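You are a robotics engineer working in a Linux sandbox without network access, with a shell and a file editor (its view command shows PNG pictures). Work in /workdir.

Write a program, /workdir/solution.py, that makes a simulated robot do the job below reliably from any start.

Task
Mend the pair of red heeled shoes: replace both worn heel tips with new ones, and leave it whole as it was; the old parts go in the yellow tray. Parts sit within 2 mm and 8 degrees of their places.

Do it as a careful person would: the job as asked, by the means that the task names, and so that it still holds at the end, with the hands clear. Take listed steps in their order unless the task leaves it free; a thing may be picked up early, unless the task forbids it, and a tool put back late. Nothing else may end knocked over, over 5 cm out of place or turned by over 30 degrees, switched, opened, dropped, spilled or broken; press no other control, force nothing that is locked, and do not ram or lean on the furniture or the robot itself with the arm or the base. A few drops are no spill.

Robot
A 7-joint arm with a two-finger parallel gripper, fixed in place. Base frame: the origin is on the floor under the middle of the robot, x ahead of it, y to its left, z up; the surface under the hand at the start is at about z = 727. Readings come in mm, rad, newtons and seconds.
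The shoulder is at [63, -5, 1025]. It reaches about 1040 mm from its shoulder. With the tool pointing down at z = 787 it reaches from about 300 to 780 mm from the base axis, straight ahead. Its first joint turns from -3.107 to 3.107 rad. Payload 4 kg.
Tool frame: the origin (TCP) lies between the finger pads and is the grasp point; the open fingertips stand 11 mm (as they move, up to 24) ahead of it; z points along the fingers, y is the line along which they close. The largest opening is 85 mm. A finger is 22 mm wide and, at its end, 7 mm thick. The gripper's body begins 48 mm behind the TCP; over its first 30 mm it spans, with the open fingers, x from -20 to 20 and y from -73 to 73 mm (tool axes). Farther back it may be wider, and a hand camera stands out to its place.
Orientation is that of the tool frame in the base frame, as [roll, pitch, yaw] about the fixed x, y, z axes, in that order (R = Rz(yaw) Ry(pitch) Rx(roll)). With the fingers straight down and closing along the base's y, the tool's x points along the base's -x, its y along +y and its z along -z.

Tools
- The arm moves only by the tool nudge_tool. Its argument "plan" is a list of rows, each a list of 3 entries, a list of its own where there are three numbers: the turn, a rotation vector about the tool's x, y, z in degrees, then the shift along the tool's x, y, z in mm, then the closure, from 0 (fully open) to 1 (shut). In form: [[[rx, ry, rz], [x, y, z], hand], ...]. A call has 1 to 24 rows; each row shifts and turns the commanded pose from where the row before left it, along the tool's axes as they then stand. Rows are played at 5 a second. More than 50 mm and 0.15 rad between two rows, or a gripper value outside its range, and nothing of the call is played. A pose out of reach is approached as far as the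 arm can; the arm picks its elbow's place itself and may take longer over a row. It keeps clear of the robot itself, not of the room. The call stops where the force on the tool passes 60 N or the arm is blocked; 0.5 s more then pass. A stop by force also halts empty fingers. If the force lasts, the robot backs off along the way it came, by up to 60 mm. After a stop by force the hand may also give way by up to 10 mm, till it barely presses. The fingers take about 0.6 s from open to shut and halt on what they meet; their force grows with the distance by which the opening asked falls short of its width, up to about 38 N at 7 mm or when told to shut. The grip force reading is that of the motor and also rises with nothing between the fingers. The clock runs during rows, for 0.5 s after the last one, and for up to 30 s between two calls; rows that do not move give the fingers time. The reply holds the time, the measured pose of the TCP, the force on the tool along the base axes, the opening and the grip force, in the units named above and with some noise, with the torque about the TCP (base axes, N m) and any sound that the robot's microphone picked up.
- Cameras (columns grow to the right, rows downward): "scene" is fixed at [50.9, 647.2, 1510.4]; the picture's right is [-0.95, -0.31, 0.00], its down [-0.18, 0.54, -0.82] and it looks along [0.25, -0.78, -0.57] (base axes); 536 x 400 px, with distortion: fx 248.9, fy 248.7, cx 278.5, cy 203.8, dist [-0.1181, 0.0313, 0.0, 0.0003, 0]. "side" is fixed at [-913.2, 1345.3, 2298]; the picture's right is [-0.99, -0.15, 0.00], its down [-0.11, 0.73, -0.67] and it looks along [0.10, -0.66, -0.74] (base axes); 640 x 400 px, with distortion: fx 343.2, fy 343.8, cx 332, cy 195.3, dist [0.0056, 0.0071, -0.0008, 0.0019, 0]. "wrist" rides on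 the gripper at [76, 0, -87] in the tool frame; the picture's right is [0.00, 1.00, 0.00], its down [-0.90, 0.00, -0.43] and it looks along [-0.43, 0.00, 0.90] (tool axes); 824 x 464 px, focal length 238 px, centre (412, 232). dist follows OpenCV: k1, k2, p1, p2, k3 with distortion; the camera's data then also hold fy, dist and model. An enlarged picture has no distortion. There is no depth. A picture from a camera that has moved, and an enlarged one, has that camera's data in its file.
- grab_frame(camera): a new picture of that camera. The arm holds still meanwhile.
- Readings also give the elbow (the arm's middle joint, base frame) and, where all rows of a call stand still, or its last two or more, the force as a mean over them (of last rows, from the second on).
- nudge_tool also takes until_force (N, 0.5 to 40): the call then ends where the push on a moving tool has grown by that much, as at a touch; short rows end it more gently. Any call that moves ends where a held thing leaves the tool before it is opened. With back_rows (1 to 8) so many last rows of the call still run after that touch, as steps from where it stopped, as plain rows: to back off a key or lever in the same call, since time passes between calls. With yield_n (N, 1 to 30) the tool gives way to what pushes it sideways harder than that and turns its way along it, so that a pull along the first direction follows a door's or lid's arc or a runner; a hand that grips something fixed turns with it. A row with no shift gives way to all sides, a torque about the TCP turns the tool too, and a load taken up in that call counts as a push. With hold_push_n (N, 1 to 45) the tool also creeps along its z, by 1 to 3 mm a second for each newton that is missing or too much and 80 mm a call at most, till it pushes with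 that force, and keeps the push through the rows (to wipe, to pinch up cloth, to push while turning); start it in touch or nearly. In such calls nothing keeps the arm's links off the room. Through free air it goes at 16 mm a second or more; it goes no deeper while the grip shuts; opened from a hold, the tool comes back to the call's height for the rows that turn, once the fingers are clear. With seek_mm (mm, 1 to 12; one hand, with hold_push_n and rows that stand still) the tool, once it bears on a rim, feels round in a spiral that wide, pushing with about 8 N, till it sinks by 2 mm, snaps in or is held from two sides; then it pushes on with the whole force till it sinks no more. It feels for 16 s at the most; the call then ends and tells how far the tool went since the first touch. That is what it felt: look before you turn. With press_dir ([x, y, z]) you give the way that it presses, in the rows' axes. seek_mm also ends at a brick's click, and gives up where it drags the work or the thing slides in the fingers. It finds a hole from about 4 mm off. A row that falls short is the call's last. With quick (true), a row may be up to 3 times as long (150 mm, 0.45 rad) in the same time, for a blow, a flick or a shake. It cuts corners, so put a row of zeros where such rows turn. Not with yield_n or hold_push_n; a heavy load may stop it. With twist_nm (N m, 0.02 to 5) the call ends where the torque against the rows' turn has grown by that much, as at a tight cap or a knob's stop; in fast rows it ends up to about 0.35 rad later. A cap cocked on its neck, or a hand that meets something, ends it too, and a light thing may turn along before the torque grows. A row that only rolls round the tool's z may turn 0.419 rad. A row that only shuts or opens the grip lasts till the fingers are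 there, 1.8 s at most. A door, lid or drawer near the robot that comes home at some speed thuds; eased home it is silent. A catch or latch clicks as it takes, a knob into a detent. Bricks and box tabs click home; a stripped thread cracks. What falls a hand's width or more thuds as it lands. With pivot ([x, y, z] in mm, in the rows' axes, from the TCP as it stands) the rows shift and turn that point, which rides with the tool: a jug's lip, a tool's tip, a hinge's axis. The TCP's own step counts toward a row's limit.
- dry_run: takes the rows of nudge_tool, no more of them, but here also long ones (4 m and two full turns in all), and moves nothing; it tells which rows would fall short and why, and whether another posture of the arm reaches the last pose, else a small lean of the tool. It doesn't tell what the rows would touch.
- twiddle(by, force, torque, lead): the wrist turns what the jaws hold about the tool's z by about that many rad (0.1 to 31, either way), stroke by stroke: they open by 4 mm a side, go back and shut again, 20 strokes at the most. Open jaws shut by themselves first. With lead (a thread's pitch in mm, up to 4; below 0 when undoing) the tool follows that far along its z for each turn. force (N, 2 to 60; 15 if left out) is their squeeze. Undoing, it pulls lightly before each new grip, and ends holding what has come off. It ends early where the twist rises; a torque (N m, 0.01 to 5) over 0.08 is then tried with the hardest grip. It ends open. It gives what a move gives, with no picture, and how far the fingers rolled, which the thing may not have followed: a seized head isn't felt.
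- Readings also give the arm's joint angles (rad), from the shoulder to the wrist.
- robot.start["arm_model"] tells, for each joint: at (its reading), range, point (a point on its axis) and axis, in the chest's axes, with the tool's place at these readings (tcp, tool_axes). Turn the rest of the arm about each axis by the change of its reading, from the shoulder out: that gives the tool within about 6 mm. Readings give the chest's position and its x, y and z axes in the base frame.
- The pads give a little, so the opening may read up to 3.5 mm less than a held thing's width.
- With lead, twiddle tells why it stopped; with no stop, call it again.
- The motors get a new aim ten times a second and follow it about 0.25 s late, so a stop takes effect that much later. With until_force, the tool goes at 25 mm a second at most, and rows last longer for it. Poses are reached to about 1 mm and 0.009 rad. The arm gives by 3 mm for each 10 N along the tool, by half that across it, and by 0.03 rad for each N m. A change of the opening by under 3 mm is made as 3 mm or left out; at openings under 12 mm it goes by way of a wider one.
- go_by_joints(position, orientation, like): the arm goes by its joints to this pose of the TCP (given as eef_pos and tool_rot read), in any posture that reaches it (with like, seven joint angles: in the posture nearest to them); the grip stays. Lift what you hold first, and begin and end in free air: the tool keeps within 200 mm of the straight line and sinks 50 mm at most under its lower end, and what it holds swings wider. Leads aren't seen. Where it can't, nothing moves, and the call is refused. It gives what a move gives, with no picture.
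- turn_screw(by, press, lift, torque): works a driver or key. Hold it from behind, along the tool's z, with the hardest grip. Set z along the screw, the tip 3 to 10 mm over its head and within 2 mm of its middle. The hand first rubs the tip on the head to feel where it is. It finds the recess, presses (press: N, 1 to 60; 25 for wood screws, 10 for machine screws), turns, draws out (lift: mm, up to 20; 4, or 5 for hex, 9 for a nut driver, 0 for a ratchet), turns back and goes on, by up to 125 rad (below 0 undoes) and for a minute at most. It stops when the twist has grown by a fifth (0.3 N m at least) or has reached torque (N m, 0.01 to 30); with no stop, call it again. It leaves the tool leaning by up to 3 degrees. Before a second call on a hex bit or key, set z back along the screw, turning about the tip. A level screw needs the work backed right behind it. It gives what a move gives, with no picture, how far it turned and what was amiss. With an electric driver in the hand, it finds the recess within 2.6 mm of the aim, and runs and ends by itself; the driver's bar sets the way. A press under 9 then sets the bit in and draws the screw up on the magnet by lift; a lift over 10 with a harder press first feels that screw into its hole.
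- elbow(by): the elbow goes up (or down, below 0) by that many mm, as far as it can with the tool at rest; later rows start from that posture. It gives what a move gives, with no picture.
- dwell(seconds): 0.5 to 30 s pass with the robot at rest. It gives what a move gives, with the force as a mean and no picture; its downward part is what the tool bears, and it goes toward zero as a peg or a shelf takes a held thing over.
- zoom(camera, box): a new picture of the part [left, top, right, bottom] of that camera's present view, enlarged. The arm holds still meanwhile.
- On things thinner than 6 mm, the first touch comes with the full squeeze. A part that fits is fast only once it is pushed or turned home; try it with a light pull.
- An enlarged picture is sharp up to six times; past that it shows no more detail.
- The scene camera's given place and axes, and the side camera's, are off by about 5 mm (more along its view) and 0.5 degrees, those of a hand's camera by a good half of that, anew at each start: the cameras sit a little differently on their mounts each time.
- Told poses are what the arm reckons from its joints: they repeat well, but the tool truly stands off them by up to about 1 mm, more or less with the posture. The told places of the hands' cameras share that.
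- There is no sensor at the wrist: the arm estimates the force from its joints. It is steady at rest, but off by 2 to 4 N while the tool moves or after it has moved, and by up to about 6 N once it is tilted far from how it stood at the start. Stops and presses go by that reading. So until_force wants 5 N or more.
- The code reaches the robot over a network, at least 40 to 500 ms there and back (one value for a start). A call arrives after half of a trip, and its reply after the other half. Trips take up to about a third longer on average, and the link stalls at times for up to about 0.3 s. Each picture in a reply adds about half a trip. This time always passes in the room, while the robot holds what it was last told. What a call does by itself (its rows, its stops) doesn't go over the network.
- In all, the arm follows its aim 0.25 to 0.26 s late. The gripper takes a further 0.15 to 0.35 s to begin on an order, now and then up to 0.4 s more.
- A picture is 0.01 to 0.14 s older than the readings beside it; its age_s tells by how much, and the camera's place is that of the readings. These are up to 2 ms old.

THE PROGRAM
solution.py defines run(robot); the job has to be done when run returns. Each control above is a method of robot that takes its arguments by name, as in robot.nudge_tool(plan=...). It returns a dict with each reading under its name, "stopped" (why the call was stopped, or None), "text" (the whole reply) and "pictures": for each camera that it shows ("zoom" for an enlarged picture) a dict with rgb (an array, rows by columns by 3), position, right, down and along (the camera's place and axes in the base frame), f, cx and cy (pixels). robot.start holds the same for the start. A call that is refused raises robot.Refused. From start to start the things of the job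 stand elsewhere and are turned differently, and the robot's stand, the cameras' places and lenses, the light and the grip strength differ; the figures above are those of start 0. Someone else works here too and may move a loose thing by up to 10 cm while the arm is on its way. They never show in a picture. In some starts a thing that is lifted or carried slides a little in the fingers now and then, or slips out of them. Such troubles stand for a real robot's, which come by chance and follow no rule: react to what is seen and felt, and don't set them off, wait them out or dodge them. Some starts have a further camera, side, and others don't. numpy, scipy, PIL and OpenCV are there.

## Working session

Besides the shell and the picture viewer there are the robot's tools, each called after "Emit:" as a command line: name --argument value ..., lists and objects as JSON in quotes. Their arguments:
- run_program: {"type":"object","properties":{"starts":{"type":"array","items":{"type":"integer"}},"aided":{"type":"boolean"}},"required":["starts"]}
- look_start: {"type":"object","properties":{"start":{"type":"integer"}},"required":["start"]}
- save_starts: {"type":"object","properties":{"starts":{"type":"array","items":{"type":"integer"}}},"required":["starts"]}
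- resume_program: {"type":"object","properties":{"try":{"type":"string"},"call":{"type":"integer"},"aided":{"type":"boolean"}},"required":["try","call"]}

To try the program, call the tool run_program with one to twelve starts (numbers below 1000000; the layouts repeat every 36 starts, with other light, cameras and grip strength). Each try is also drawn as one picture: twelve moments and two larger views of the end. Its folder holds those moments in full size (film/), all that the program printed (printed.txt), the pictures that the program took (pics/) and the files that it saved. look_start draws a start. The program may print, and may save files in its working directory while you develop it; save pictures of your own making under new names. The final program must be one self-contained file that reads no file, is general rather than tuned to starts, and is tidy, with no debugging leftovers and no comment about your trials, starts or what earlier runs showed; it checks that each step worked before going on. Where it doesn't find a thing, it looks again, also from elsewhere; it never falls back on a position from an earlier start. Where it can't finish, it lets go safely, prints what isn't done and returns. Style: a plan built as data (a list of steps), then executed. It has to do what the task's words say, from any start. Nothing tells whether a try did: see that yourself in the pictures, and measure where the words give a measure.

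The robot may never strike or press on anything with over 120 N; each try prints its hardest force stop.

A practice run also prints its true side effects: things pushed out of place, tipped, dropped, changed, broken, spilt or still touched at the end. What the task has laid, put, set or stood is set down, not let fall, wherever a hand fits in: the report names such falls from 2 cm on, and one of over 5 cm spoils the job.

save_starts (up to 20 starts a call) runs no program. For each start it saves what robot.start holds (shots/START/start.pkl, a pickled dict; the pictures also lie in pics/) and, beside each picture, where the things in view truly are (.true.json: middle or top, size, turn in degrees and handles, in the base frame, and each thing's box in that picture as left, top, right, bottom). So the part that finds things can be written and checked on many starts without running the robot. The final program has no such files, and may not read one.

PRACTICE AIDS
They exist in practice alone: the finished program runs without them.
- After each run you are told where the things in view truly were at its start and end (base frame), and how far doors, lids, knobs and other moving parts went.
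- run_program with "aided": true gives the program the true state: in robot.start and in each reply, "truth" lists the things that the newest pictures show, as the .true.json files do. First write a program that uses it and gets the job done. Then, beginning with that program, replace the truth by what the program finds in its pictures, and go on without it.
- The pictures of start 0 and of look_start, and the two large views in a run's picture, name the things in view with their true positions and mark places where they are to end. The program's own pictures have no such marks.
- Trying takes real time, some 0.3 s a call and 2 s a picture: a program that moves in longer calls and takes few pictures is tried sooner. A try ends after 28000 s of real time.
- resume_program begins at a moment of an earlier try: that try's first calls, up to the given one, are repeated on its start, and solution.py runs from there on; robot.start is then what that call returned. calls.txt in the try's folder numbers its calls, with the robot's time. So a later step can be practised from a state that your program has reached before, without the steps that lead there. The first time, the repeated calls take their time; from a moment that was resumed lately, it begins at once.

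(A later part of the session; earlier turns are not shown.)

```bash
cd /workdir; ls; ls src dev runs; wc -l src/*; cat src/a_head.py src/b_vision.py
```

```text
dev
pics
runs
shots
solution.py
src
start0
v
dev:
_all.py
arm.py
base.py
collect1.py
common.py
mont.py
mount0.npy
t1.py
t2.py
t3.py
t4.py
t5.py
t6.py
t7.py
truth.py
vis0.py

runs:
003_start0
004_start0
005_start0
006_start0
006_start10
006_start17
006_start30

src:
a_head.py
b_vision.py
c_find.py
d_space.py
e_robot.py
f_plan.py
   84 src/a_head.py
  321 src/b_vision.py
   45 src/c_find.py
  150 src/d_space.py
  152 src/e_robot.py
  101 src/f_plan.py
  853 total
"""Replace the worn heel tips of a pair of shoes.

Lengths are in mm, angles in rad. A pose is a 4 x 4 matrix. The tip's own frame
lies in the middle of its tread, x toward the straight edge, z away from the pins.
The bench frame lies on the bench top midway between the heels, x toward the toes.
"""
import functools
import itertools

import cv2
import numpy as np
from scipy import ndimage, sparse
from scipy.spatial.transform import Rotation

X, Y, Z = np.eye(3)

# Heel tip: a D-shaped plate with two pins below it and five ribs on its tread.
RADIUS = 17.0
THICK = 9.0
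BEVEL = 0.7
PIN_X, PIN_RADIUS, PIN_END = 8.0, 2.2, 20.3
RIB_X, RIB_WIDTH, RIB_HALF = (-7.25, -2.25, 2.75, 7.75, 12.75), 1.95, 12.1
HOLE_RADIUS = 2.9

# Shoe stand.
BENCH_HEIGHT = 730.0  # rough; the true height is measured
HEEL_GAP = 104.0
TREAD_HEIGHT = 149.8


class Trouble(Exception):
    """A step cannot be done."""


# ---------------------------------------------------------------- geometry

def unit(v):
    return v / np.maximum(np.linalg.norm(v, axis=-1, keepdims=True), 1e-9)


def wrap(angle):
    return (angle + np.pi) % (2 * np.pi) - np.pi


def rot(vector):
    return Rotation.from_rotvec(vector).as_matrix()


def rotvec(matrix):
    return Rotation.from_matrix(matrix).as_rotvec()


def pose(place=(0, 0, 0), axes=np.eye(3)):
    result = np.eye(4)
    result[:3, :3], result[:3, 3] = axes, place
    return result


def inverse(frame):
    return pose(-frame[:3, :3].T @ frame[:3, 3], frame[:3, :3].T)


def apply(frame, points):
    return np.asarray(points, float) @ frame[:3, :3].T + frame[:3, 3]


def shifted(frame, by):
    return pose(frame[:3, 3] + by, frame[:3, :3])


def heading(frame):
    return np.arctan2(frame[1, 0], frame[0, 0])


def apart(a, b):
    """Distance and angle between two poses."""
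    return np.linalg.norm(a[:3, 3] - b[:3, 3]), np.linalg.norm(rotvec(a[:3, :3].T @ b[:3, :3]))


def finger_reach(width):
    """How far the fingertips stand ahead of the TCP at this opening."""
    return np.sqrt(57.5 ** 2 - (width / 2 - 5.7) ** 2) - 33.0


# ---------------------------------------------------------------- pictures

class View:
    """A picture with its camera's pose; mount corrects the told pose."""

    def __init__(self, picture, mount=np.eye(4)):
        axes = np.array([picture["right"], picture["down"], picture["along"]], float).T
        self.frame = pose(picture["position"], rot(rotvec(axes))) @ mount
        self.eye = self.frame[:3, 3]
        self.f = picture["f"]
        self.centre = np.array([picture["cx"], picture["cy"]]) - 0.5
        self.rgb = np.ascontiguousarray(picture["rgb"])
        self.size = np.array(self.rgb.shape[1::-1])

    def tone(self):
        """Log colours, in which dark and bright things show alike contrast."""
        return np.log(cv2.GaussianBlur(self.rgb.astype(np.float32), (0, 0), 1.0) + 12)

    def project(self, points):
        local = (points - self.eye) @ self.frame[:3, :3]
        return self.centre + self.f * local[..., :2] / np.maximum(local[..., 2:], 1e-3)

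    def scale(self, point):
        """Pixels per mm at this point."""
        return self.f / max((point - self.eye) @ self.frame[:3, 2], 1e-3)

    def inside(self, pixels, margin=0):
        return ((pixels >= margin) & (pixels <= self.size - 1 - margin)).all(-1)

    def read(self, image, pixels):
        grid = np.clip(pixels, -1e4, 1e4).astype(np.float32)
        return cv2.remap(image, grid, None, cv2.INTER_LINEAR, borderMode=cv2.BORDER_REPLICATE)

    def patch(self, points, spacing):
        """Log colours on a grid of points that lie so many mm apart, and where it is in view."""
        pixels = self.project(points)
        middle = points[points.shape[0] // 2, points.shape[1] // 2]
        blur = 0.35 * spacing * min(self.scale(middle), 20)
        image = np.log(cv2.GaussianBlur(self.rgb.astype(np.float32), (0, 0), max(blur, 0.5)) + 12)
        return self.read(image, pixels), self.inside(pixels)


def plane_grid(frame, xs, ys):
    gx, gy = np.meshgrid(xs, ys, indexing="ij")
    return apply(frame, np.stack([gx, gy, 0 * gx], -1))


def peaks(score, size, count):
    """Indices of the highest local maxima."""
    found = np.argwhere(score == ndimage.maximum_filter(score, size))
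    return found[np.argsort(-score[tuple(found.T)])[:count]]


# ---------------------------------------------------------------- edge models
# A model maps the eye's place (in the thing's frame) to rows of edge samples:
# point, tangent, polarity (1: brighter on the left, seen from outside; 0: either)
# and the part that the sample belongs to.

OUTLINE, CREASE, MARK, PIN = range(4)


def edge_rows(points, tangents, polarity, part):
    rows = np.empty((len(points), 8))
    rows[:, :3], rows[:, 3:6], rows[:, 6], rows[:, 7] = points, tangents, polarity, part
    return rows


def segment(a, b, count, polarity=0, part=MARK):
    a, b = np.array(a, float), np.array(b, float)
    return edge_rows(a + np.outer((np.arange(count) + 0.5) / count, b - a), unit(b - a), polarity, part)


def circle(centre, radius, count, polarity):
    angle = np.arange(count) * 2 * np.pi / count
    out = np.stack([np.cos(angle), np.sin(angle), 0 * angle], -1)
    return edge_rows(centre + radius * out, np.cross(Z, out), polarity, MARK)


def d_outline(radius):
    """Points round the D, anticlockwise, with their outward normals."""
    angle = np.linspace(np.pi / 2, 3 * np.pi / 2, 26)
    arc = np.stack([np.cos(angle), np.sin(angle), 0 * angle], -1)
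    side = np.linspace(2, radius - 1.5, 7)[:, None] * X
    front = np.linspace(1.5 - radius, radius - 1.5, 16)[:, None] * Y
    points = np.vstack([radius * arc, side - radius * Y, front + radius * X, side[::-1] + radius * Y])
    return points, np.vstack([arc, [-Y] * 7, [X] * 16, [Y] * 7])


RIM, RIM_OUT = d_outline(RADIUS - BEVEL)
RIBS = np.vstack([segment((x + s * RIB_WIDTH / 2, -s * RIB_HALF, 0), (x + s * RIB_WIDTH / 2, s * RIB_HALF, 0), 6, 1)
                  for x in RIB_X for s in (1, -1)]
                 + [segment((x + s * 0.1, s * RIB_HALF, 0), (x - s * 0.1, s * RIB_HALF, 0), 1, 1)
                    for x in RIB_X for s in (1, -1)])


def over_plate(points, margin=0.0):
    x, y = points[..., 0], points[..., 1]
    return (np.hypot(np.minimum(x, 0), y) < RADIUS + margin) & (x < RADIUS + margin)


def plate_edges(eye):
    """The plate's silhouette, and the creases between faces that are both in sight."""
    rows = []
    tangent = np.cross(Z, RIM_OUT)
    for height, normal in ((-BEVEL, Z), (BEVEL - THICK, -Z)):
        points = RIM + height * Z
        sight = unit(eye - points)
        face, wall = sight @ normal > 0, (sight * RIM_OUT).sum(1) > 0
        graze = unit(np.cross(tangent, sight))
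        graze *= np.sign((graze * (RIM_OUT + normal)).sum(1))[:, None]
        crease = face & wall
        points = points + BEVEL * np.where(crease[:, None], unit(RIM_OUT + normal), graze)
        rows.append(edge_rows(points, tangent, 0, np.where(crease, CREASE, OUTLINE))[face | wall])
    sight = unit(eye)
    across = unit(np.cross(Z, sight))
    count = int(round(4 * np.hypot(*sight[:2])))
    for out in (across, -across):
        corner = (RADIUS - BEVEL) * (out if out[0] < 0 else X + np.sign(out[1]) * Y) + BEVEL * out
        rows.append(segment(corner - Z, corner - (THICK - 1) * Z, count, 0, OUTLINE))
    return np.vstack(rows)


def pin_edges(eye):
    """Those flanks of the pins that the plate does not hide."""
    sight = unit(eye)
    across = unit(np.cross(Z, sight)) * PIN_RADIUS
    count = int(round(4 * np.hypot(*sight[:2])))
    rows = np.vstack([segment(x * X + s * across - (THICK + 1) * Z, x * X + s * across - (PIN_END - 2) * Z, count, 0, PIN)
                      for x in (-PIN_X, PIN_X) for s in (-1, 1)])
    if eye[2] > -THICK:
        sight = eye - rows[:, :3]
        rows = rows[~over_plate(rows[:, :3] + sight * (-THICK - rows[:, 2:3]) / sight[:, 2:], 1.0)]
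    return rows


def worn_tip_edges(eye):
    return np.vstack([plate_edges(eye), pin_edges(eye)])


def new_tip_edges(eye):
    ribs = RIBS if unit(eye)[2] > 0.3 else RIBS[:0]
    return np.vstack([worn_tip_edges(eye), ribs])


def bare_heel_edges(eye):
    """The heel's face, in the frame of the tip that belongs on it."""
    rows = plate_edges(eye + THICK * Z)
    rows = np.vstack([rows[rows[:, 2] > -2]] + [circle(x * X, HOLE_RADIUS, 24, -1) for x in (-PIN_X, PIN_X)])
    rows[:, 2] -= THICK
    return rows


def pad_edges(width):
    """The pale flanks of both finger pads, in the tool's frame."""
    low, high = finger_reach(width) - 37.5, finger_reach(width) - 4
    rows = []
    for side in (-1, 1):
        near, far = sorted(side * (width / 2 + np.array([1.55, 6.75])))
        rows += [segment((11, far, low + 1), (11, far, high), 14, 1),
                 segment((11, near, high), (11, near, low + 1), 14, 1),
                 segment((11, near + 0.8, low), (11, far - 0.8, low), 8, 1)]
    return np.vstack(rows)


# ---------------------------------------------------------------- model fitting

def edge_probe(view, frame, rows, reach):
    """Look across each model edge, up to reach mm, for the nearest strong edge in the picture.

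    Returns the points, their normals in the picture, and the offsets (mm) and strengths found.
    """
    points = apply(frame, rows[:, :3])
    scale = view.scale(points.mean(0))
    pixels = view.project(points)
    along = unit(view.project(points + 0.1 * rows[:, 3:6] @ frame[:3, :3].T) - pixels)
    left = np.stack([along[:, 1], -along[:, 0]], -1)
    pitch = max(reach * scale / 12, 0.7)
    count = int(np.ceil(reach * scale / pitch)) + 1
    steps = np.arange(-count, count + 1) * pitch
    line = pixels[:, None] + steps[:, None] * left[:, None]
    profile = sum(view.read(view.tone, line + k * 0.4 * scale * along[:, None]) for k in (-1, 0, 1)) / 3
    slope = ndimage.gaussian_filter1d(profile, max(0.12 * scale / pitch, 0.6), axis=1, order=1) * scale / pitch
    signed = np.maximum(slope.mean(2) * rows[:, 6:7], 0)
    strength = np.where(rows[:, 6:7] != 0, signed, np.sqrt((slope ** 2).mean(2)))
    before, here, after = strength[:, :-2], strength[:, 1:-1], strength[:, 2:]
    merit = np.where((here > before) & (here >= after), here / (here + 0.25), 0)
    best = np.argmax(merit * np.exp(-(steps[1:-1] / scale / reach) ** 2), 1)
    before, here, after, merit = (a[np.arange(len(rows)), best] for a in (before, here, after, merit))
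    fine = np.clip(0.5 * (before - after) / np.minimum(before - 2 * here + after, -1e-6), -0.5, 0.5)
    return points, left * (1 / scale), (steps[1:-1][best] + fine * pitch) / scale, merit * view.inside(pixels, 2)


def nudged(frame, step):
    """The frame shifted by step[:3] and turned about its origin by step[3:], in base axes."""
    return pose(frame[:3, 3] + step[:3], rot(step[3:]) @ frame[:3, :3])


def fit(views, model, frame, slack, reaches):
    """Refine a pose so that the model's edges meet those in the pictures.

    slack: how far the first guess may be off, as three shifts and three turns in
    base axes, or as a matrix whose rows are the restraints.
    """
    guess = frame
    restraint = np.diag(1 / np.array(slack, float)) if np.ndim(slack) == 1 else slack
    for reach in reaches:
        slopes, offsets, weights = [], [], []
        for view in views:
            rows = model(apply(inverse(frame), view.eye))
            points, normal, offset, merit = edge_probe(view, frame, rows, reach)
            pixels = view.project(points)
            shift = np.stack([((view.project(points + 0.01 * axis) - pixels) * normal).sum(1) * 100
                              for axis in (X, Y, Z)], -1)
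            slopes.append(np.hstack([shift, np.cross(points - frame[:3, 3], shift)]))
            offsets.append(offset)
            weights.append(merit * np.where(rows[:, 7] == CREASE, 0.3, 1))
        slopes, offsets, weights = np.vstack(slopes), np.hstack(offsets), np.hstack(weights)
        gone = np.hstack([frame[:3, 3] - guess[:3, 3], rotvec(frame[:3, :3] @ guess[:3, :3].T)])
        step = np.zeros(6)
        for width in (1.0, 0.5, 0.3):
            spread = max(width * reach, 0.15)
            weight = weights / (1 + ((offsets - slopes @ step) / spread) ** 2) ** 2 / max(0.5 * reach, 0.4) ** 2
            step = np.linalg.solve(slopes.T @ (slopes * weight[:, None]) + restraint.T @ restraint,
                                   slopes.T @ (weight * offsets) - restraint.T @ restraint @ gone)
        frame = nudged(frame, step)
    return frame


def agreement(view, model, frame, parts=(OUTLINE, MARK, PIN)):
    """How well the picture bears out the model's edges, from 0 to 1."""
    rows = model(apply(inverse(frame), view.eye))
    rows = rows[np.isin(rows[:, 7], parts)]
    if not len(rows):
        return 0.0
    _, _, offset, merit = edge_probe(view, frame, rows, 1.0)
    return float(np.mean(np.minimum(merit * 2.5, 1) * np.exp(-(offset / 0.45) ** 2)))


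def scan(view, model, frame, shifts, tolerance=0.6):
    """The best of many shifts of a pose, and how strong the edges under the model are there."""
    rows = model(apply(inverse(frame), view.eye))
    rows = rows[rows[:, 7] != CREASE]
    points = apply(frame, rows[:, :3])
    scale = view.scale(points.mean(0))
    along = unit(view.project(points + 0.1 * rows[:, 3:6] @ frame[:3, :3].T) - view.project(points))
    across = tolerance * scale * np.stack([along[:, 1], -along[:, 0]], -1)
    soft = cv2.GaussianBlur(view.tone, (0, 0), 0.5 * tolerance * scale)
    pixels = view.project(points + shifts[:, None])
    step = view.read(soft, pixels + across) - view.read(soft, pixels - across)
    step = np.where(rows[:, 6] != 0, step.mean(2) * rows[:, 6], np.sqrt((step ** 2).mean(2)))
    score = (step / (np.abs(step) + 0.12) * view.inside(pixels)).mean(1)
    return score.max(), shifted(frame, shifts[np.argmax(score)])


def lattice(axes, spans, step):
    """Shifts that fill a box along the given axes (rows)."""
    return np.array(list(itertools.product(*[np.arange(-s, s + 0.01, step) for s in spans]))) @ np.array(axes)


def frame_along(z_axis):
    x_axis = unit(np.cross(Y if abs(z_axis[1]) < 0.9 else X, z_axis))
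    return np.array([x_axis, np.cross(z_axis, x_axis), z_axis]).T


class Sketches:
    """A tip's edge directions as seen from every side, for finding it in any posture."""

    HALF, PLAY = 27, 12
    MIDDLE = -THICK / 2 * Z

    def __init__(self, model, sides=170, spins=32):
        self.model, self.axes = model, []
        side = 2 * self.HALF + 1
        cells, values = [], []
        for k in range(sides):
            height, angle = 1 - (2 * k + 1) / sides, k * np.pi * (3 - np.sqrt(5))
            toward = np.append(np.sqrt(1 - height ** 2) * np.array([np.cos(angle), np.sin(angle)]), height)
            rows = model(self.MIDDLE + 250 * toward)
            weight = np.array([1, 0.3, 0.7, 0.7])[rows[:, 7].astype(int)]
            weight /= np.sqrt(100 * weight.sum())
            for spin in np.arange(spins) * 2 * np.pi / spins:
                axes = rot(spin * Z) @ frame_along(toward).T
                points, tangents = (rows[:, :3] - self.MIDDLE) @ axes.T, rows[:, 3:6] @ axes.T
                spot = np.round(points[:, :2] * 250 / (250 - points[:, 2:])).astype(int) + self.HALF
                cell = 2 * (spot[:, 0] * side + spot[:, 1])
                twice = 2 * np.arctan2(tangents[:, 1], tangents[:, 0])
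                cells.append(np.hstack([cell, cell + 1]))
                values.append(np.hstack([-weight * np.cos(twice), -weight * np.sin(twice)]))
                self.axes.append(axes)
        self.axes = np.array(self.axes)
        starts = np.cumsum([0] + [len(c) for c in cells])
        self.bank = sparse.csr_matrix((np.hstack(values).astype(np.float32), np.hstack(cells), starts),
                                      (len(cells), 2 * side * side))

    def guesses(self, view, near, most_tilt, count):
        """The likeliest poses of a tip about this point, its tread within most_tilt of level."""
        facing = pose(near, frame_along(unit(view.eye - near)))
        span = np.arange(-self.HALF - self.PLAY, self.HALF + self.PLAY + 0.1, 0.5)
        tone, _ = view.patch(plane_grid(facing, span, span), 0.5)
        dx, dy = (ndimage.gaussian_filter(tone, (0.8, 0.8, 0), order) * 2 for order in ((1, 0, 0), (0, 1, 0)))
        field = np.stack([(dx * dx - dy * dy).mean(2), 2 * (dx * dy).mean(2)], -1)
        field /= (dx * dx + dy * dy).mean(2)[..., None] + 0.07 ** 2
        field = cv2.GaussianBlur(field, (0, 0), 1.3)[::2, ::2]
        side = 2 * self.HALF + 1
        offsets = [(i, j) for i in range(0, 2 * self.PLAY + 1) for j in range(i % 2, 2 * self.PLAY + 1, 2)]
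        windows = np.stack([field[i:i + side, j:j + side].ravel() for i, j in offsets], 1)
        axes = facing[:3, :3] @ self.axes
        allowed = np.flatnonzero(axes[:, 2, 2] >= np.cos(most_tilt) - 1e-6)
        score = self.bank[allowed] @ windows
        found = []
        for k in np.argsort(-score.max(1))[:40 * count]:
            middle = apply(facing, np.append(np.array(offsets[score[k].argmax()]) - self.PLAY, 0))
            guess = pose(middle - axes[allowed[k]] @ self.MIDDLE, axes[allowed[k]])
            if not any(gap < 3 and turn < 0.33 for gap, turn in (apart(guess, other) for other in found)):
                found.append(guess)
            if len(found) == count:
                break
        return found
```

```bash
cd /workdir; cat src/c_find.py src/d_space.py src/e_robot.py
```

```text
# ---------------------------------------------------------------- finding things

def blob_score(image, spacing, inner, outer, spare):
    """By how much a disc outshines its surround, leaving out the spare worst of 12 directions."""
    core = cv2.GaussianBlur(image, (0, 0), 0.5 * inner / spacing)
    soft = cv2.GaussianBlur(image, (0, 0), 3 / spacing)
    ring = [ndimage.shift(soft, np.round(outer / spacing * np.array([np.cos(a), np.sin(a)])), order=0, mode="nearest")
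            for a in np.arange(12) * np.pi / 6]
    return core - np.sort(ring, 0)[11 - spare]


def bench_guesses(view, count):
    """Bench frames that fit two pale spots with dark between them and tan soles ahead, best first."""
    grid = plane_grid(pose((0, 0, BENCH_HEIGHT + TREAD_HEIGHT)), np.arange(0, 860, 2.0), np.arange(-800, 800, 2.0))
    pixels = view.project(grid)
    tone = view.read(view.tone, pixels)
    score = blob_score(1.5 * tone[..., 2] - 0.5 * tone[..., 0], 2.0, 13, 25, 1) * view.inside(pixels, 3)
    spots = [(score[i, j], grid[i, j]) for i, j in peaks(score, 13, 60) if score[i, j] > 0.1]
    ranked = []
    for (a, right), (b, left) in itertools.permutations(spots, 2):
        misfit = abs(np.linalg.norm(left - right) - HEEL_GAP)
        if misfit < 14:
            across = unit(left - right)
            treads = pose((left + right) / 2, np.array([np.cross(across, Z), across, Z]).T)
            probes = plane_grid(shifted(treads, -8 * Z), (0, 90, 105, 120), (-HEEL_GAP / 2, 0, HEEL_GAP / 2))
            colour = view.read(view.tone, view.project(probes))
            soles, tips = colour[1:, ::2].mean(0), colour[0, ::2].mean(0)
            tan = np.minimum(soles[:, 0] - soles[:, 2] - tips[0] + tips[2], soles[:, 0] - colour[0, 1, 0]).min()
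            ranked.append((min(a, b, 0.7) + min(tan, 0.6) - misfit / 50, shifted(treads, -TREAD_HEIGHT * Z)))
    return [frame for _, frame in sorted(ranked, key=lambda entry: -entry[0])[:count]]


def seat_of(bench, side):
    """The pose of a tip that sits on the left (1) or right (-1) heel."""
    return bench @ pose((0, side * HEEL_GAP / 2, TREAD_HEIGHT))


def find_upright(view, model, guess, play, turn):
    """Fit a level thing that lies within play mm and turn rad of the guess."""
    shifts = lattice((X, Y), (play, play), 1.0)
    _, best = max((scan(view, model, guess @ pose(axes=rot(angle * Z)), shifts, 0.8)
                   for angle in np.arange(-turn, turn + 0.01, 0.08)), key=lambda result: result[0])
    return fit([view], model, best, (5, 5, 8, 0.001, 0.001, 0.2), (2.5, 2, 1.5, 1, 0.7, 0.5))


# ---------------------------------------------------------------- room to move
# Boxes are (x0, x1, y0, y1, z0, z1); drums are (radius, z0, z1).

BENCH_TOP = (-118, 210, -450, 1200, -40, 0)
SHOE = [(-31, 45, -33, 33, 0, 100), (-24, 22, -25, 25, 0, 114), (-17, 17, -17, 17, 0, TREAD_HEIGHT - THICK),
        (45, 70, -35, 35, 0, 126), (70, 100, -40, 40, 0, 148), (100, 205, -45, 45, 0, 154)]
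FIXTURES = {
    "bench": [BENCH_TOP],
    "walls": [(212, 600, -900, 1200, -40, 900), (-400, 600, -900, -450, -40, 900)],
    "stand": [(-43, 196, -106, 106, 0, 8), (130, 147, -103, 103, 0, 156)],
    "shoes": [np.add(box, np.array([0, 0, 1, 1, 0, 0]) * side * HEEL_GAP / 2) for box in SHOE for side in (1, -1)],
    "block": [(-43, 87, 147, 194, 0, 14.5)],
    "stud rack": [(-73, -39, 295, 622, 0, 14.5), (-66, -46, 305, 612, 0, 30)],
    "boot": [(46, 155, 321, 592, 0, 8), (62, 136, 322, 590, 0, 145), (44, 150, 345, 565, 0, 145)],
    "poster": [(10, 212, 620, 1200, 0, 420)],
}
TRAY_HALF, TRAY_RIM, TRAY_FLOOR = (65, 55), 28.0, 4.0
TRAY = [(-65, 65, -55, 55, 0, TRAY_FLOOR), (-65, -60, -55, 55, 0, TRAY_RIM), (60, 65, -55, 55, 0, TRAY_RIM),
        (-65, 65, -55, -50, 0, TRAY_RIM), (-65, 65, 50, 55, 0, TRAY_RIM)]
TIP = [(-RADIUS, RADIUS, -RADIUS, RADIUS, -THICK, 0), (-10, 10, -2, 2, -PIN_END, 0)]
HAND_BOXES = [(-28, 28, -38, 38, -85, -62), (30, 100, -22, 22, -125, -80), (40, 85, -48, 48, -175, -130),
              (-66, -30, -20, 20, -128, -82)]
HAND_DRUMS = [(39, -150, -85), (47, -360, -150)]
TRAVEL_HEIGHT = 215.0

TIP_PLATE = np.vstack([d_outline(RADIUS)[0] + h * Z for h in np.linspace(-THICK, 0, 7)]
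                      + [[(RADIUS, y, h)] for y in (-RADIUS, RADIUS) for h in np.linspace(-THICK, 0, 7)])
TIP_HULL = np.vstack([TIP_PLATE] + [circle((x, 0, -PIN_END + 0.3), 1.5, 6, 0)[:, :3] for x in (-PIN_X, PIN_X)])


def box_skin(box, spacing):
    ticks = [np.linspace(a, b, int(np.ceil((b - a) / spacing)) + 1) for a, b in np.reshape(box, (3, 2))]
    points = np.stack(np.meshgrid(*ticks), -1).reshape(-1, 3)
    return points[(np.isclose(points, box[0::2]) | np.isclose(points, box[1::2])).any(1)]


@functools.cache
def hand_skin(width):
    """Groups of points on the hand, in the tool's frame, each with the margin that it must keep."""
    face, end = width / 2, finger_reach(width)
    knuckle = min(68, 54 + 0.5 * width)
    pad = box_skin((-11, 11, face, face + 7, end - 24, end), 4)
    links = np.vstack([box_skin(box, 10) for box in (
        (-8, 8, face + 7, face + 13, end - 40, end - 11), (-14, 14, face, face + 18, end - 48, end - 36),
        (-19.5, 19.5, face - 4, face + 32, end - 62, end - 44), (-19.5, 19.5, 20, knuckle, -88, -58),
        (-19.5, 19.5, face, (face + 32 + knuckle) / 2, -58, end - 62))])
    body = np.vstack([box_skin(box, 16) for box in HAND_BOXES]
                     + [circle(z * Z, radius, 16, 0)[:, :3] for radius, low, high in HAND_DRUMS
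                        for z in np.linspace(low, high, 8)])
    mirror = np.array([1, -1, 1])
    return [(np.vstack([pad, pad * mirror]), 0.8), (np.vstack([links, links * mirror]), 2.5), (body, 4.0)]


class Room:
    """What stands about, as groups of boxes that each have a frame."""

    def __init__(self, bench, others=()):
        self.bench = bench
        groups = [(bench, sum(FIXTURES.values(), []))] + list(others)
        self.groups = [(inverse(frame), np.array(boxes, float)[:, 0::2], np.array(boxes, float)[:, 1::2])
                       for frame, boxes in groups]

    def distance(self, points, most):
        """The least distance from these points to anything, up to most."""
        for into, low, high in self.groups:
            local = apply(into, points)
            near = ((local.max(0) > low - most) & (local.min(0) < high + most)).all(1)
            if near.any():
                gaps = np.maximum(np.maximum(low[near, None] - local, local - high[near, None]), 0)
                most = min(most, np.sqrt((gaps ** 2).sum(2).min()))
        return most

    def clearance(self, tools, width, enough=6.0):
        """The room that the hand has to spare at these poses, up to enough; below 0 it has too little."""
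        for points, margin in hand_skin(round(width)):
            for tool in tools:
                enough = min(enough, self.distance(apply(tool, points), enough + margin) - margin)
                if enough < 0:
                    return enough
        return enough

    def in_sight(self, eye, points):
        """Which points no tall fixture hides from the eye."""
        into, low, high = self.groups[0]
        start, ends = apply(into, eye), apply(into, points)
        clear = np.ones(ends.shape[:-1], bool)
        ray = np.where(np.abs(ends - start) < 1e-6, 1e-6, ends - start)
        for a, b in zip(low, high):
            if b[2] > 50:
                near, far = (a - start) / ray, (b - start) / ray
                clear &= np.maximum(np.minimum(near, far).max(-1), 0) > np.minimum(np.maximum(near, far).min(-1), 1)
        return clear


# ---------------------------------------------------------------- grasps
# A grasp is the tool's pose in the tip's frame, with the width between the pads and a cost.

def square_grasps():
    """Grasps flat on two opposite walls of the plate that leave its underside free."""
    for quarter, pitch in itertools.product(range(4), np.radians(np.arange(-35, 26, 5))):
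        axes = hand_axes(quarter * np.pi / 2) @ rot(pitch * Y)
        depth = min(7.5, 10.5 - 11 * abs(np.sin(pitch)))
        pad_end = np.array([0 if quarter % 2 else 3, 0, -depth])
        yield pose(pad_end - finger_reach(2 * RADIUS) * axes[:, 2], axes), 2 * RADIUS, (pitch / 0.3) ** 2


def rough_grasps(tip):
    """Grasps in any direction that hold the plate by friction, for a tip that lies in this pose."""
    offsets = np.array(list(itertools.product(np.arange(-9, 10, 3), np.arange(-2, 18, 1.5))))
    for spin, roll, pitch in itertools.product(np.radians(np.arange(0, 360, 15)), np.radians([0, -15, 15, -30, 30]),
                                               np.radians(np.arange(-180, 180, 15))):
        axes = hand_axes(spin) @ rot(roll * X) @ rot(pitch * Y)
        down = -tip[2, :3] @ axes
        if down[2] < np.cos(np.radians(53)):
            continue
        local = (TIP_PLATE + THICK / 2 * Z) @ axes
        low, high = local[:, 1].min(), local[:, 1].max()
        touches = [local[np.abs(local[:, 1] - side) < 0.5][:, ::2] for side in (low, high)]
        skew = np.linalg.norm(touches[0][:, None] - touches[1], axis=2).min() / (high - low)
        if skew > 0.33:
            continue
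        hold = np.min([np.minimum(11 - np.abs(t[:, 0] - offsets[:, :1]), offsets[:, 1:] - t[:, 1]).max(1)
                       for t in touches], 0)
        sink = offsets @ down[::2] + 11 * abs(down[0]) + (high - low + 22) / 2 * abs(down[1])
        slanted = 0.5 * (abs(np.sin(2 * spin)) + abs(roll) / 0.4)
        for least in (2.5, 4.0, 6.0):
            if (hold >= least).any():
                x, z = offsets[np.argmin(np.where(hold >= least, sink + 0.05 * np.abs(offsets[:, 0]), np.inf))]
                place = axes @ (x, (low + high) / 2, z - finger_reach(high - low)) - THICK / 2 * Z
                yield pose(place, axes), high - low, 6 * skew + slanted + 6 / least


def overhang(grasp, width):
    """How far the pads stand out below the plate."""
    corners = [(x, y * width / 2, finger_reach(width)) for x in (-11, 11) for y in (-1, 1)]
    return -THICK - apply(grasp, corners)[:, 2].min()


def resting_postures():
    """Axes in which a tip stays when let go, each with a cost: best are those with the tread up."""
    return [(np.eye(3), 0.0), (rot(0.61 * X), 0.5), (rot(-0.61 * X), 0.5),
            (rot(np.pi / 2 * X), 8.0), (rot(-np.pi / 2 * X), 8.0), (rot(np.pi / 2 * Y), 8.0)]


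def stood_on(place, axes):
    """The pose in which a tip with these axes stands on this point."""
    hull = TIP_HULL @ axes.T
    return pose(place - np.append((hull.min(0) + hull.max(0))[:2] / 2, hull[:, 2].min()), axes)


# ---------------------------------------------------------------- the robot

DOWN = np.diag([1.0, -1.0, -1.0])


def hand_axes(yaw, lean=(0, 0, 0)):
    """Tool axes: fingers down, camera toward yaw, then leaned by a level rotation vector."""
    return rot(np.array(lean, float)) @ rot(yaw * Z) @ DOWN


def yaw_and_lean(tool):
    axis = np.cross(-Z, tool[:3, 2])
    lean = unit(axis) * np.arctan2(np.linalg.norm(axis), -tool[2, 2])
    return heading(rot(-lean) @ tool[:3, :3]), lean


def blend(a, b, share):
    return pose(a[:3, 3] + share * (b[:3, 3] - a[:3, 3]), a[:3, :3] @ rot(share * rotvec(a[:3, :3].T @ b[:3, :3])))


class Arm:
    """Moves the tool to poses in the base frame and keeps the latest readings."""

    def __init__(self, robot):
        self.robot = robot
        self.closure = 0.0
        self.sounds = []
        self.note(robot.start)
        self.aim = self.tool
        joints = np.array(robot.start["arm_model"]["point"]) + robot.start["chest position"]
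        self.shoulder = np.append(joints[0, :2], joints[1, 2])
        self.wrist_length = np.linalg.norm(joints[5] - self.tool[:3, 3])
        self.length = np.linalg.norm(joints[3] - joints[1]) + np.linalg.norm(joints[5] - joints[3])

    def note(self, reply):
        self.tool = pose(reply["eef_pos"], Rotation.from_euler("xyz", reply["tool_rot"]).as_matrix())
        self.force = np.array(reply["contact_force"], float)
        self.width = reply["grip_width"]
        self.last_joint = reply["joint angles"][6]
        self.stopped = reply["stopped"]
        self.sounds += [line for line in reply["text"].splitlines() if line.startswith("heard")]

    def to_wrist(self, tool):
        return tool[:3, 3] - self.wrist_length * tool[:3, 2] - self.shoulder

    def bearing(self, tool):
        return np.arctan2(*self.to_wrist(tool)[1::-1])

    def twist(self, tool):
        """The last joint's angle at this pose, roughly, with the elbow up."""
        return wrap(yaw_and_lean(tool)[0] - self.bearing(tool))

    def spare_reach(self, tool):
        return self.length - 15 - np.linalg.norm(self.to_wrist(tool))

    def within_reach(self, tool):
        """The pose, with the hand leaned back toward the shoulder as far as the reach requires."""
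        axis = unit(np.cross(self.to_wrist(tool), Z))
        for angle in np.arange(0, 0.8, 0.03):
            leaned = pose(tool[:3, 3], rot(angle * axis) @ tool[:3, :3])
            if self.spare_reach(leaned) > 10:
                break
        return leaned

    def play(self, poses, touching=False, **options):
        """Run through the poses; returns whether nothing stopped the arm."""
        for first in range(0, len(poses), 24):
            rows = []
            for goal in poses[first:first + 24]:
                step = inverse(self.aim) @ goal
                rows.append([np.degrees(rotvec(step[:3, :3])).tolist(), step[:3, 3].tolist(), self.closure])
                self.aim = goal
            self.note(self.robot.nudge_tool(plan=rows, **options))
            gap, turn = apart(self.aim, self.tool)
            if self.stopped:
                self.aim = self.tool
                return False
            if not touching:
                self.aim = self.tool if gap > 2.5 or turn > 0.02 else blend(self.aim, self.tool, 0.4)
        return True

    def line(self, goal, step=25.0, **options):
        gap, turn = apart(self.aim, goal)
        count = int(max(gap / step, turn / 0.1)) + 1
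        return self.play([blend(self.aim, goal, (k + 1) / count) for k in range(count)], **options)

    def swing(self, goal, step=35.0):
        """Go to a pose in free air, turning the way round that the last joint allows."""
        for _ in range(4):
            start = self.aim
            (yaw, lean), (goal_yaw, goal_lean) = yaw_and_lean(start), yaw_and_lean(goal)
            turn = wrap(goal_yaw - yaw)
            ends_at = self.last_joint + wrap(self.twist(start) - self.last_joint) + turn
            ends_at -= wrap(self.bearing(goal) - self.bearing(start))
            if abs(ends_at) > np.pi and abs(turn) > 0.1:
                turn -= 2 * np.pi * np.sign(ends_at)
            way = goal[:3, 3] - start[:3, 3]
            count = int(max(np.linalg.norm(way) / step, (abs(turn) + np.linalg.norm(goal_lean - lean)) / 0.13)) + 1
            self.play([pose(start[:3, 3] + t * way, hand_axes(yaw + t * turn, lean + t * (goal_lean - lean)))
                       for t in np.arange(1, count + 1) / count])
            gap, turn = apart(self.tool, goal)
            if self.stopped or (gap < 3 and turn < 0.025):
                break
        return not self.stopped and gap < 3 and turn < 0.025

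    def fingers(self, width, **options):
        """Set the opening; 0 squeezes with full force."""
        self.closure = float(np.clip(1 - width / 85.3, 0, 1))
        self.play([self.aim] * 3, **options)


class Eye:
    """The hand camera, with its mount measured against the finger pads."""

    def __init__(self, robot, arm):
        self.robot, self.arm = robot, arm
        self.wide = View(robot.start["pictures"]["wrist"])
        self.in_tool = inverse(arm.tool) @ self.wide.frame
        self.mount = np.eye(4)

    def whole(self):
        return View(self.robot.grab_frame(camera="wrist")["pictures"]["wrist"], self.mount)

    def close_up(self, points, margin):
        """An enlarged picture that shows these points with a margin (mm) round them."""
        points = np.atleast_2d(points)
        self.wide.frame = self.arm.tool @ self.in_tool @ self.mount
        self.wide.eye = self.wide.frame[:3, 3]
        pixels, size = self.wide.project(points), self.wide.size
        border = 1.15 * margin * self.wide.scale(points.mean(0))
        low, high = pixels.min(0) - border, pixels.max(0) + border
        half = size / 2 * np.clip(((high - low) / size).max(), 1 / 6, 0.95)
        middle = np.clip((low + high) / 2, half, size - half)
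        box = [int(round(v)) for v in np.hstack([middle - half, middle + half])]
        return View(self.robot.zoom(camera="wrist", box=box)["pictures"]["zoom"], self.mount)

    def calibrate(self):
        """Measure the mount, with empty fingers; returns whether the pads were found."""
        tool, width = self.arm.tool, self.arm.width

        def model(_):
            return pad_edges(width)

        view = self.close_up(apply(tool, model(None)[:, :3]), 10)
        _, seen = scan(view, model, tool, lattice(view.frame[:3, :3].T, (7, 7, 14), 1.0))
        seen = fit([view], model, seen, (5, 5, 5, 0.002, 0.002, 0.002), (1.5, 1.2, 1, 0.7, 0.5, 0.5))
        if agreement(view, model, seen) < 0.6:
            return False
        self.mount = self.mount @ inverse(view.frame) @ tool @ inverse(seen) @ view.frame
        return True
```

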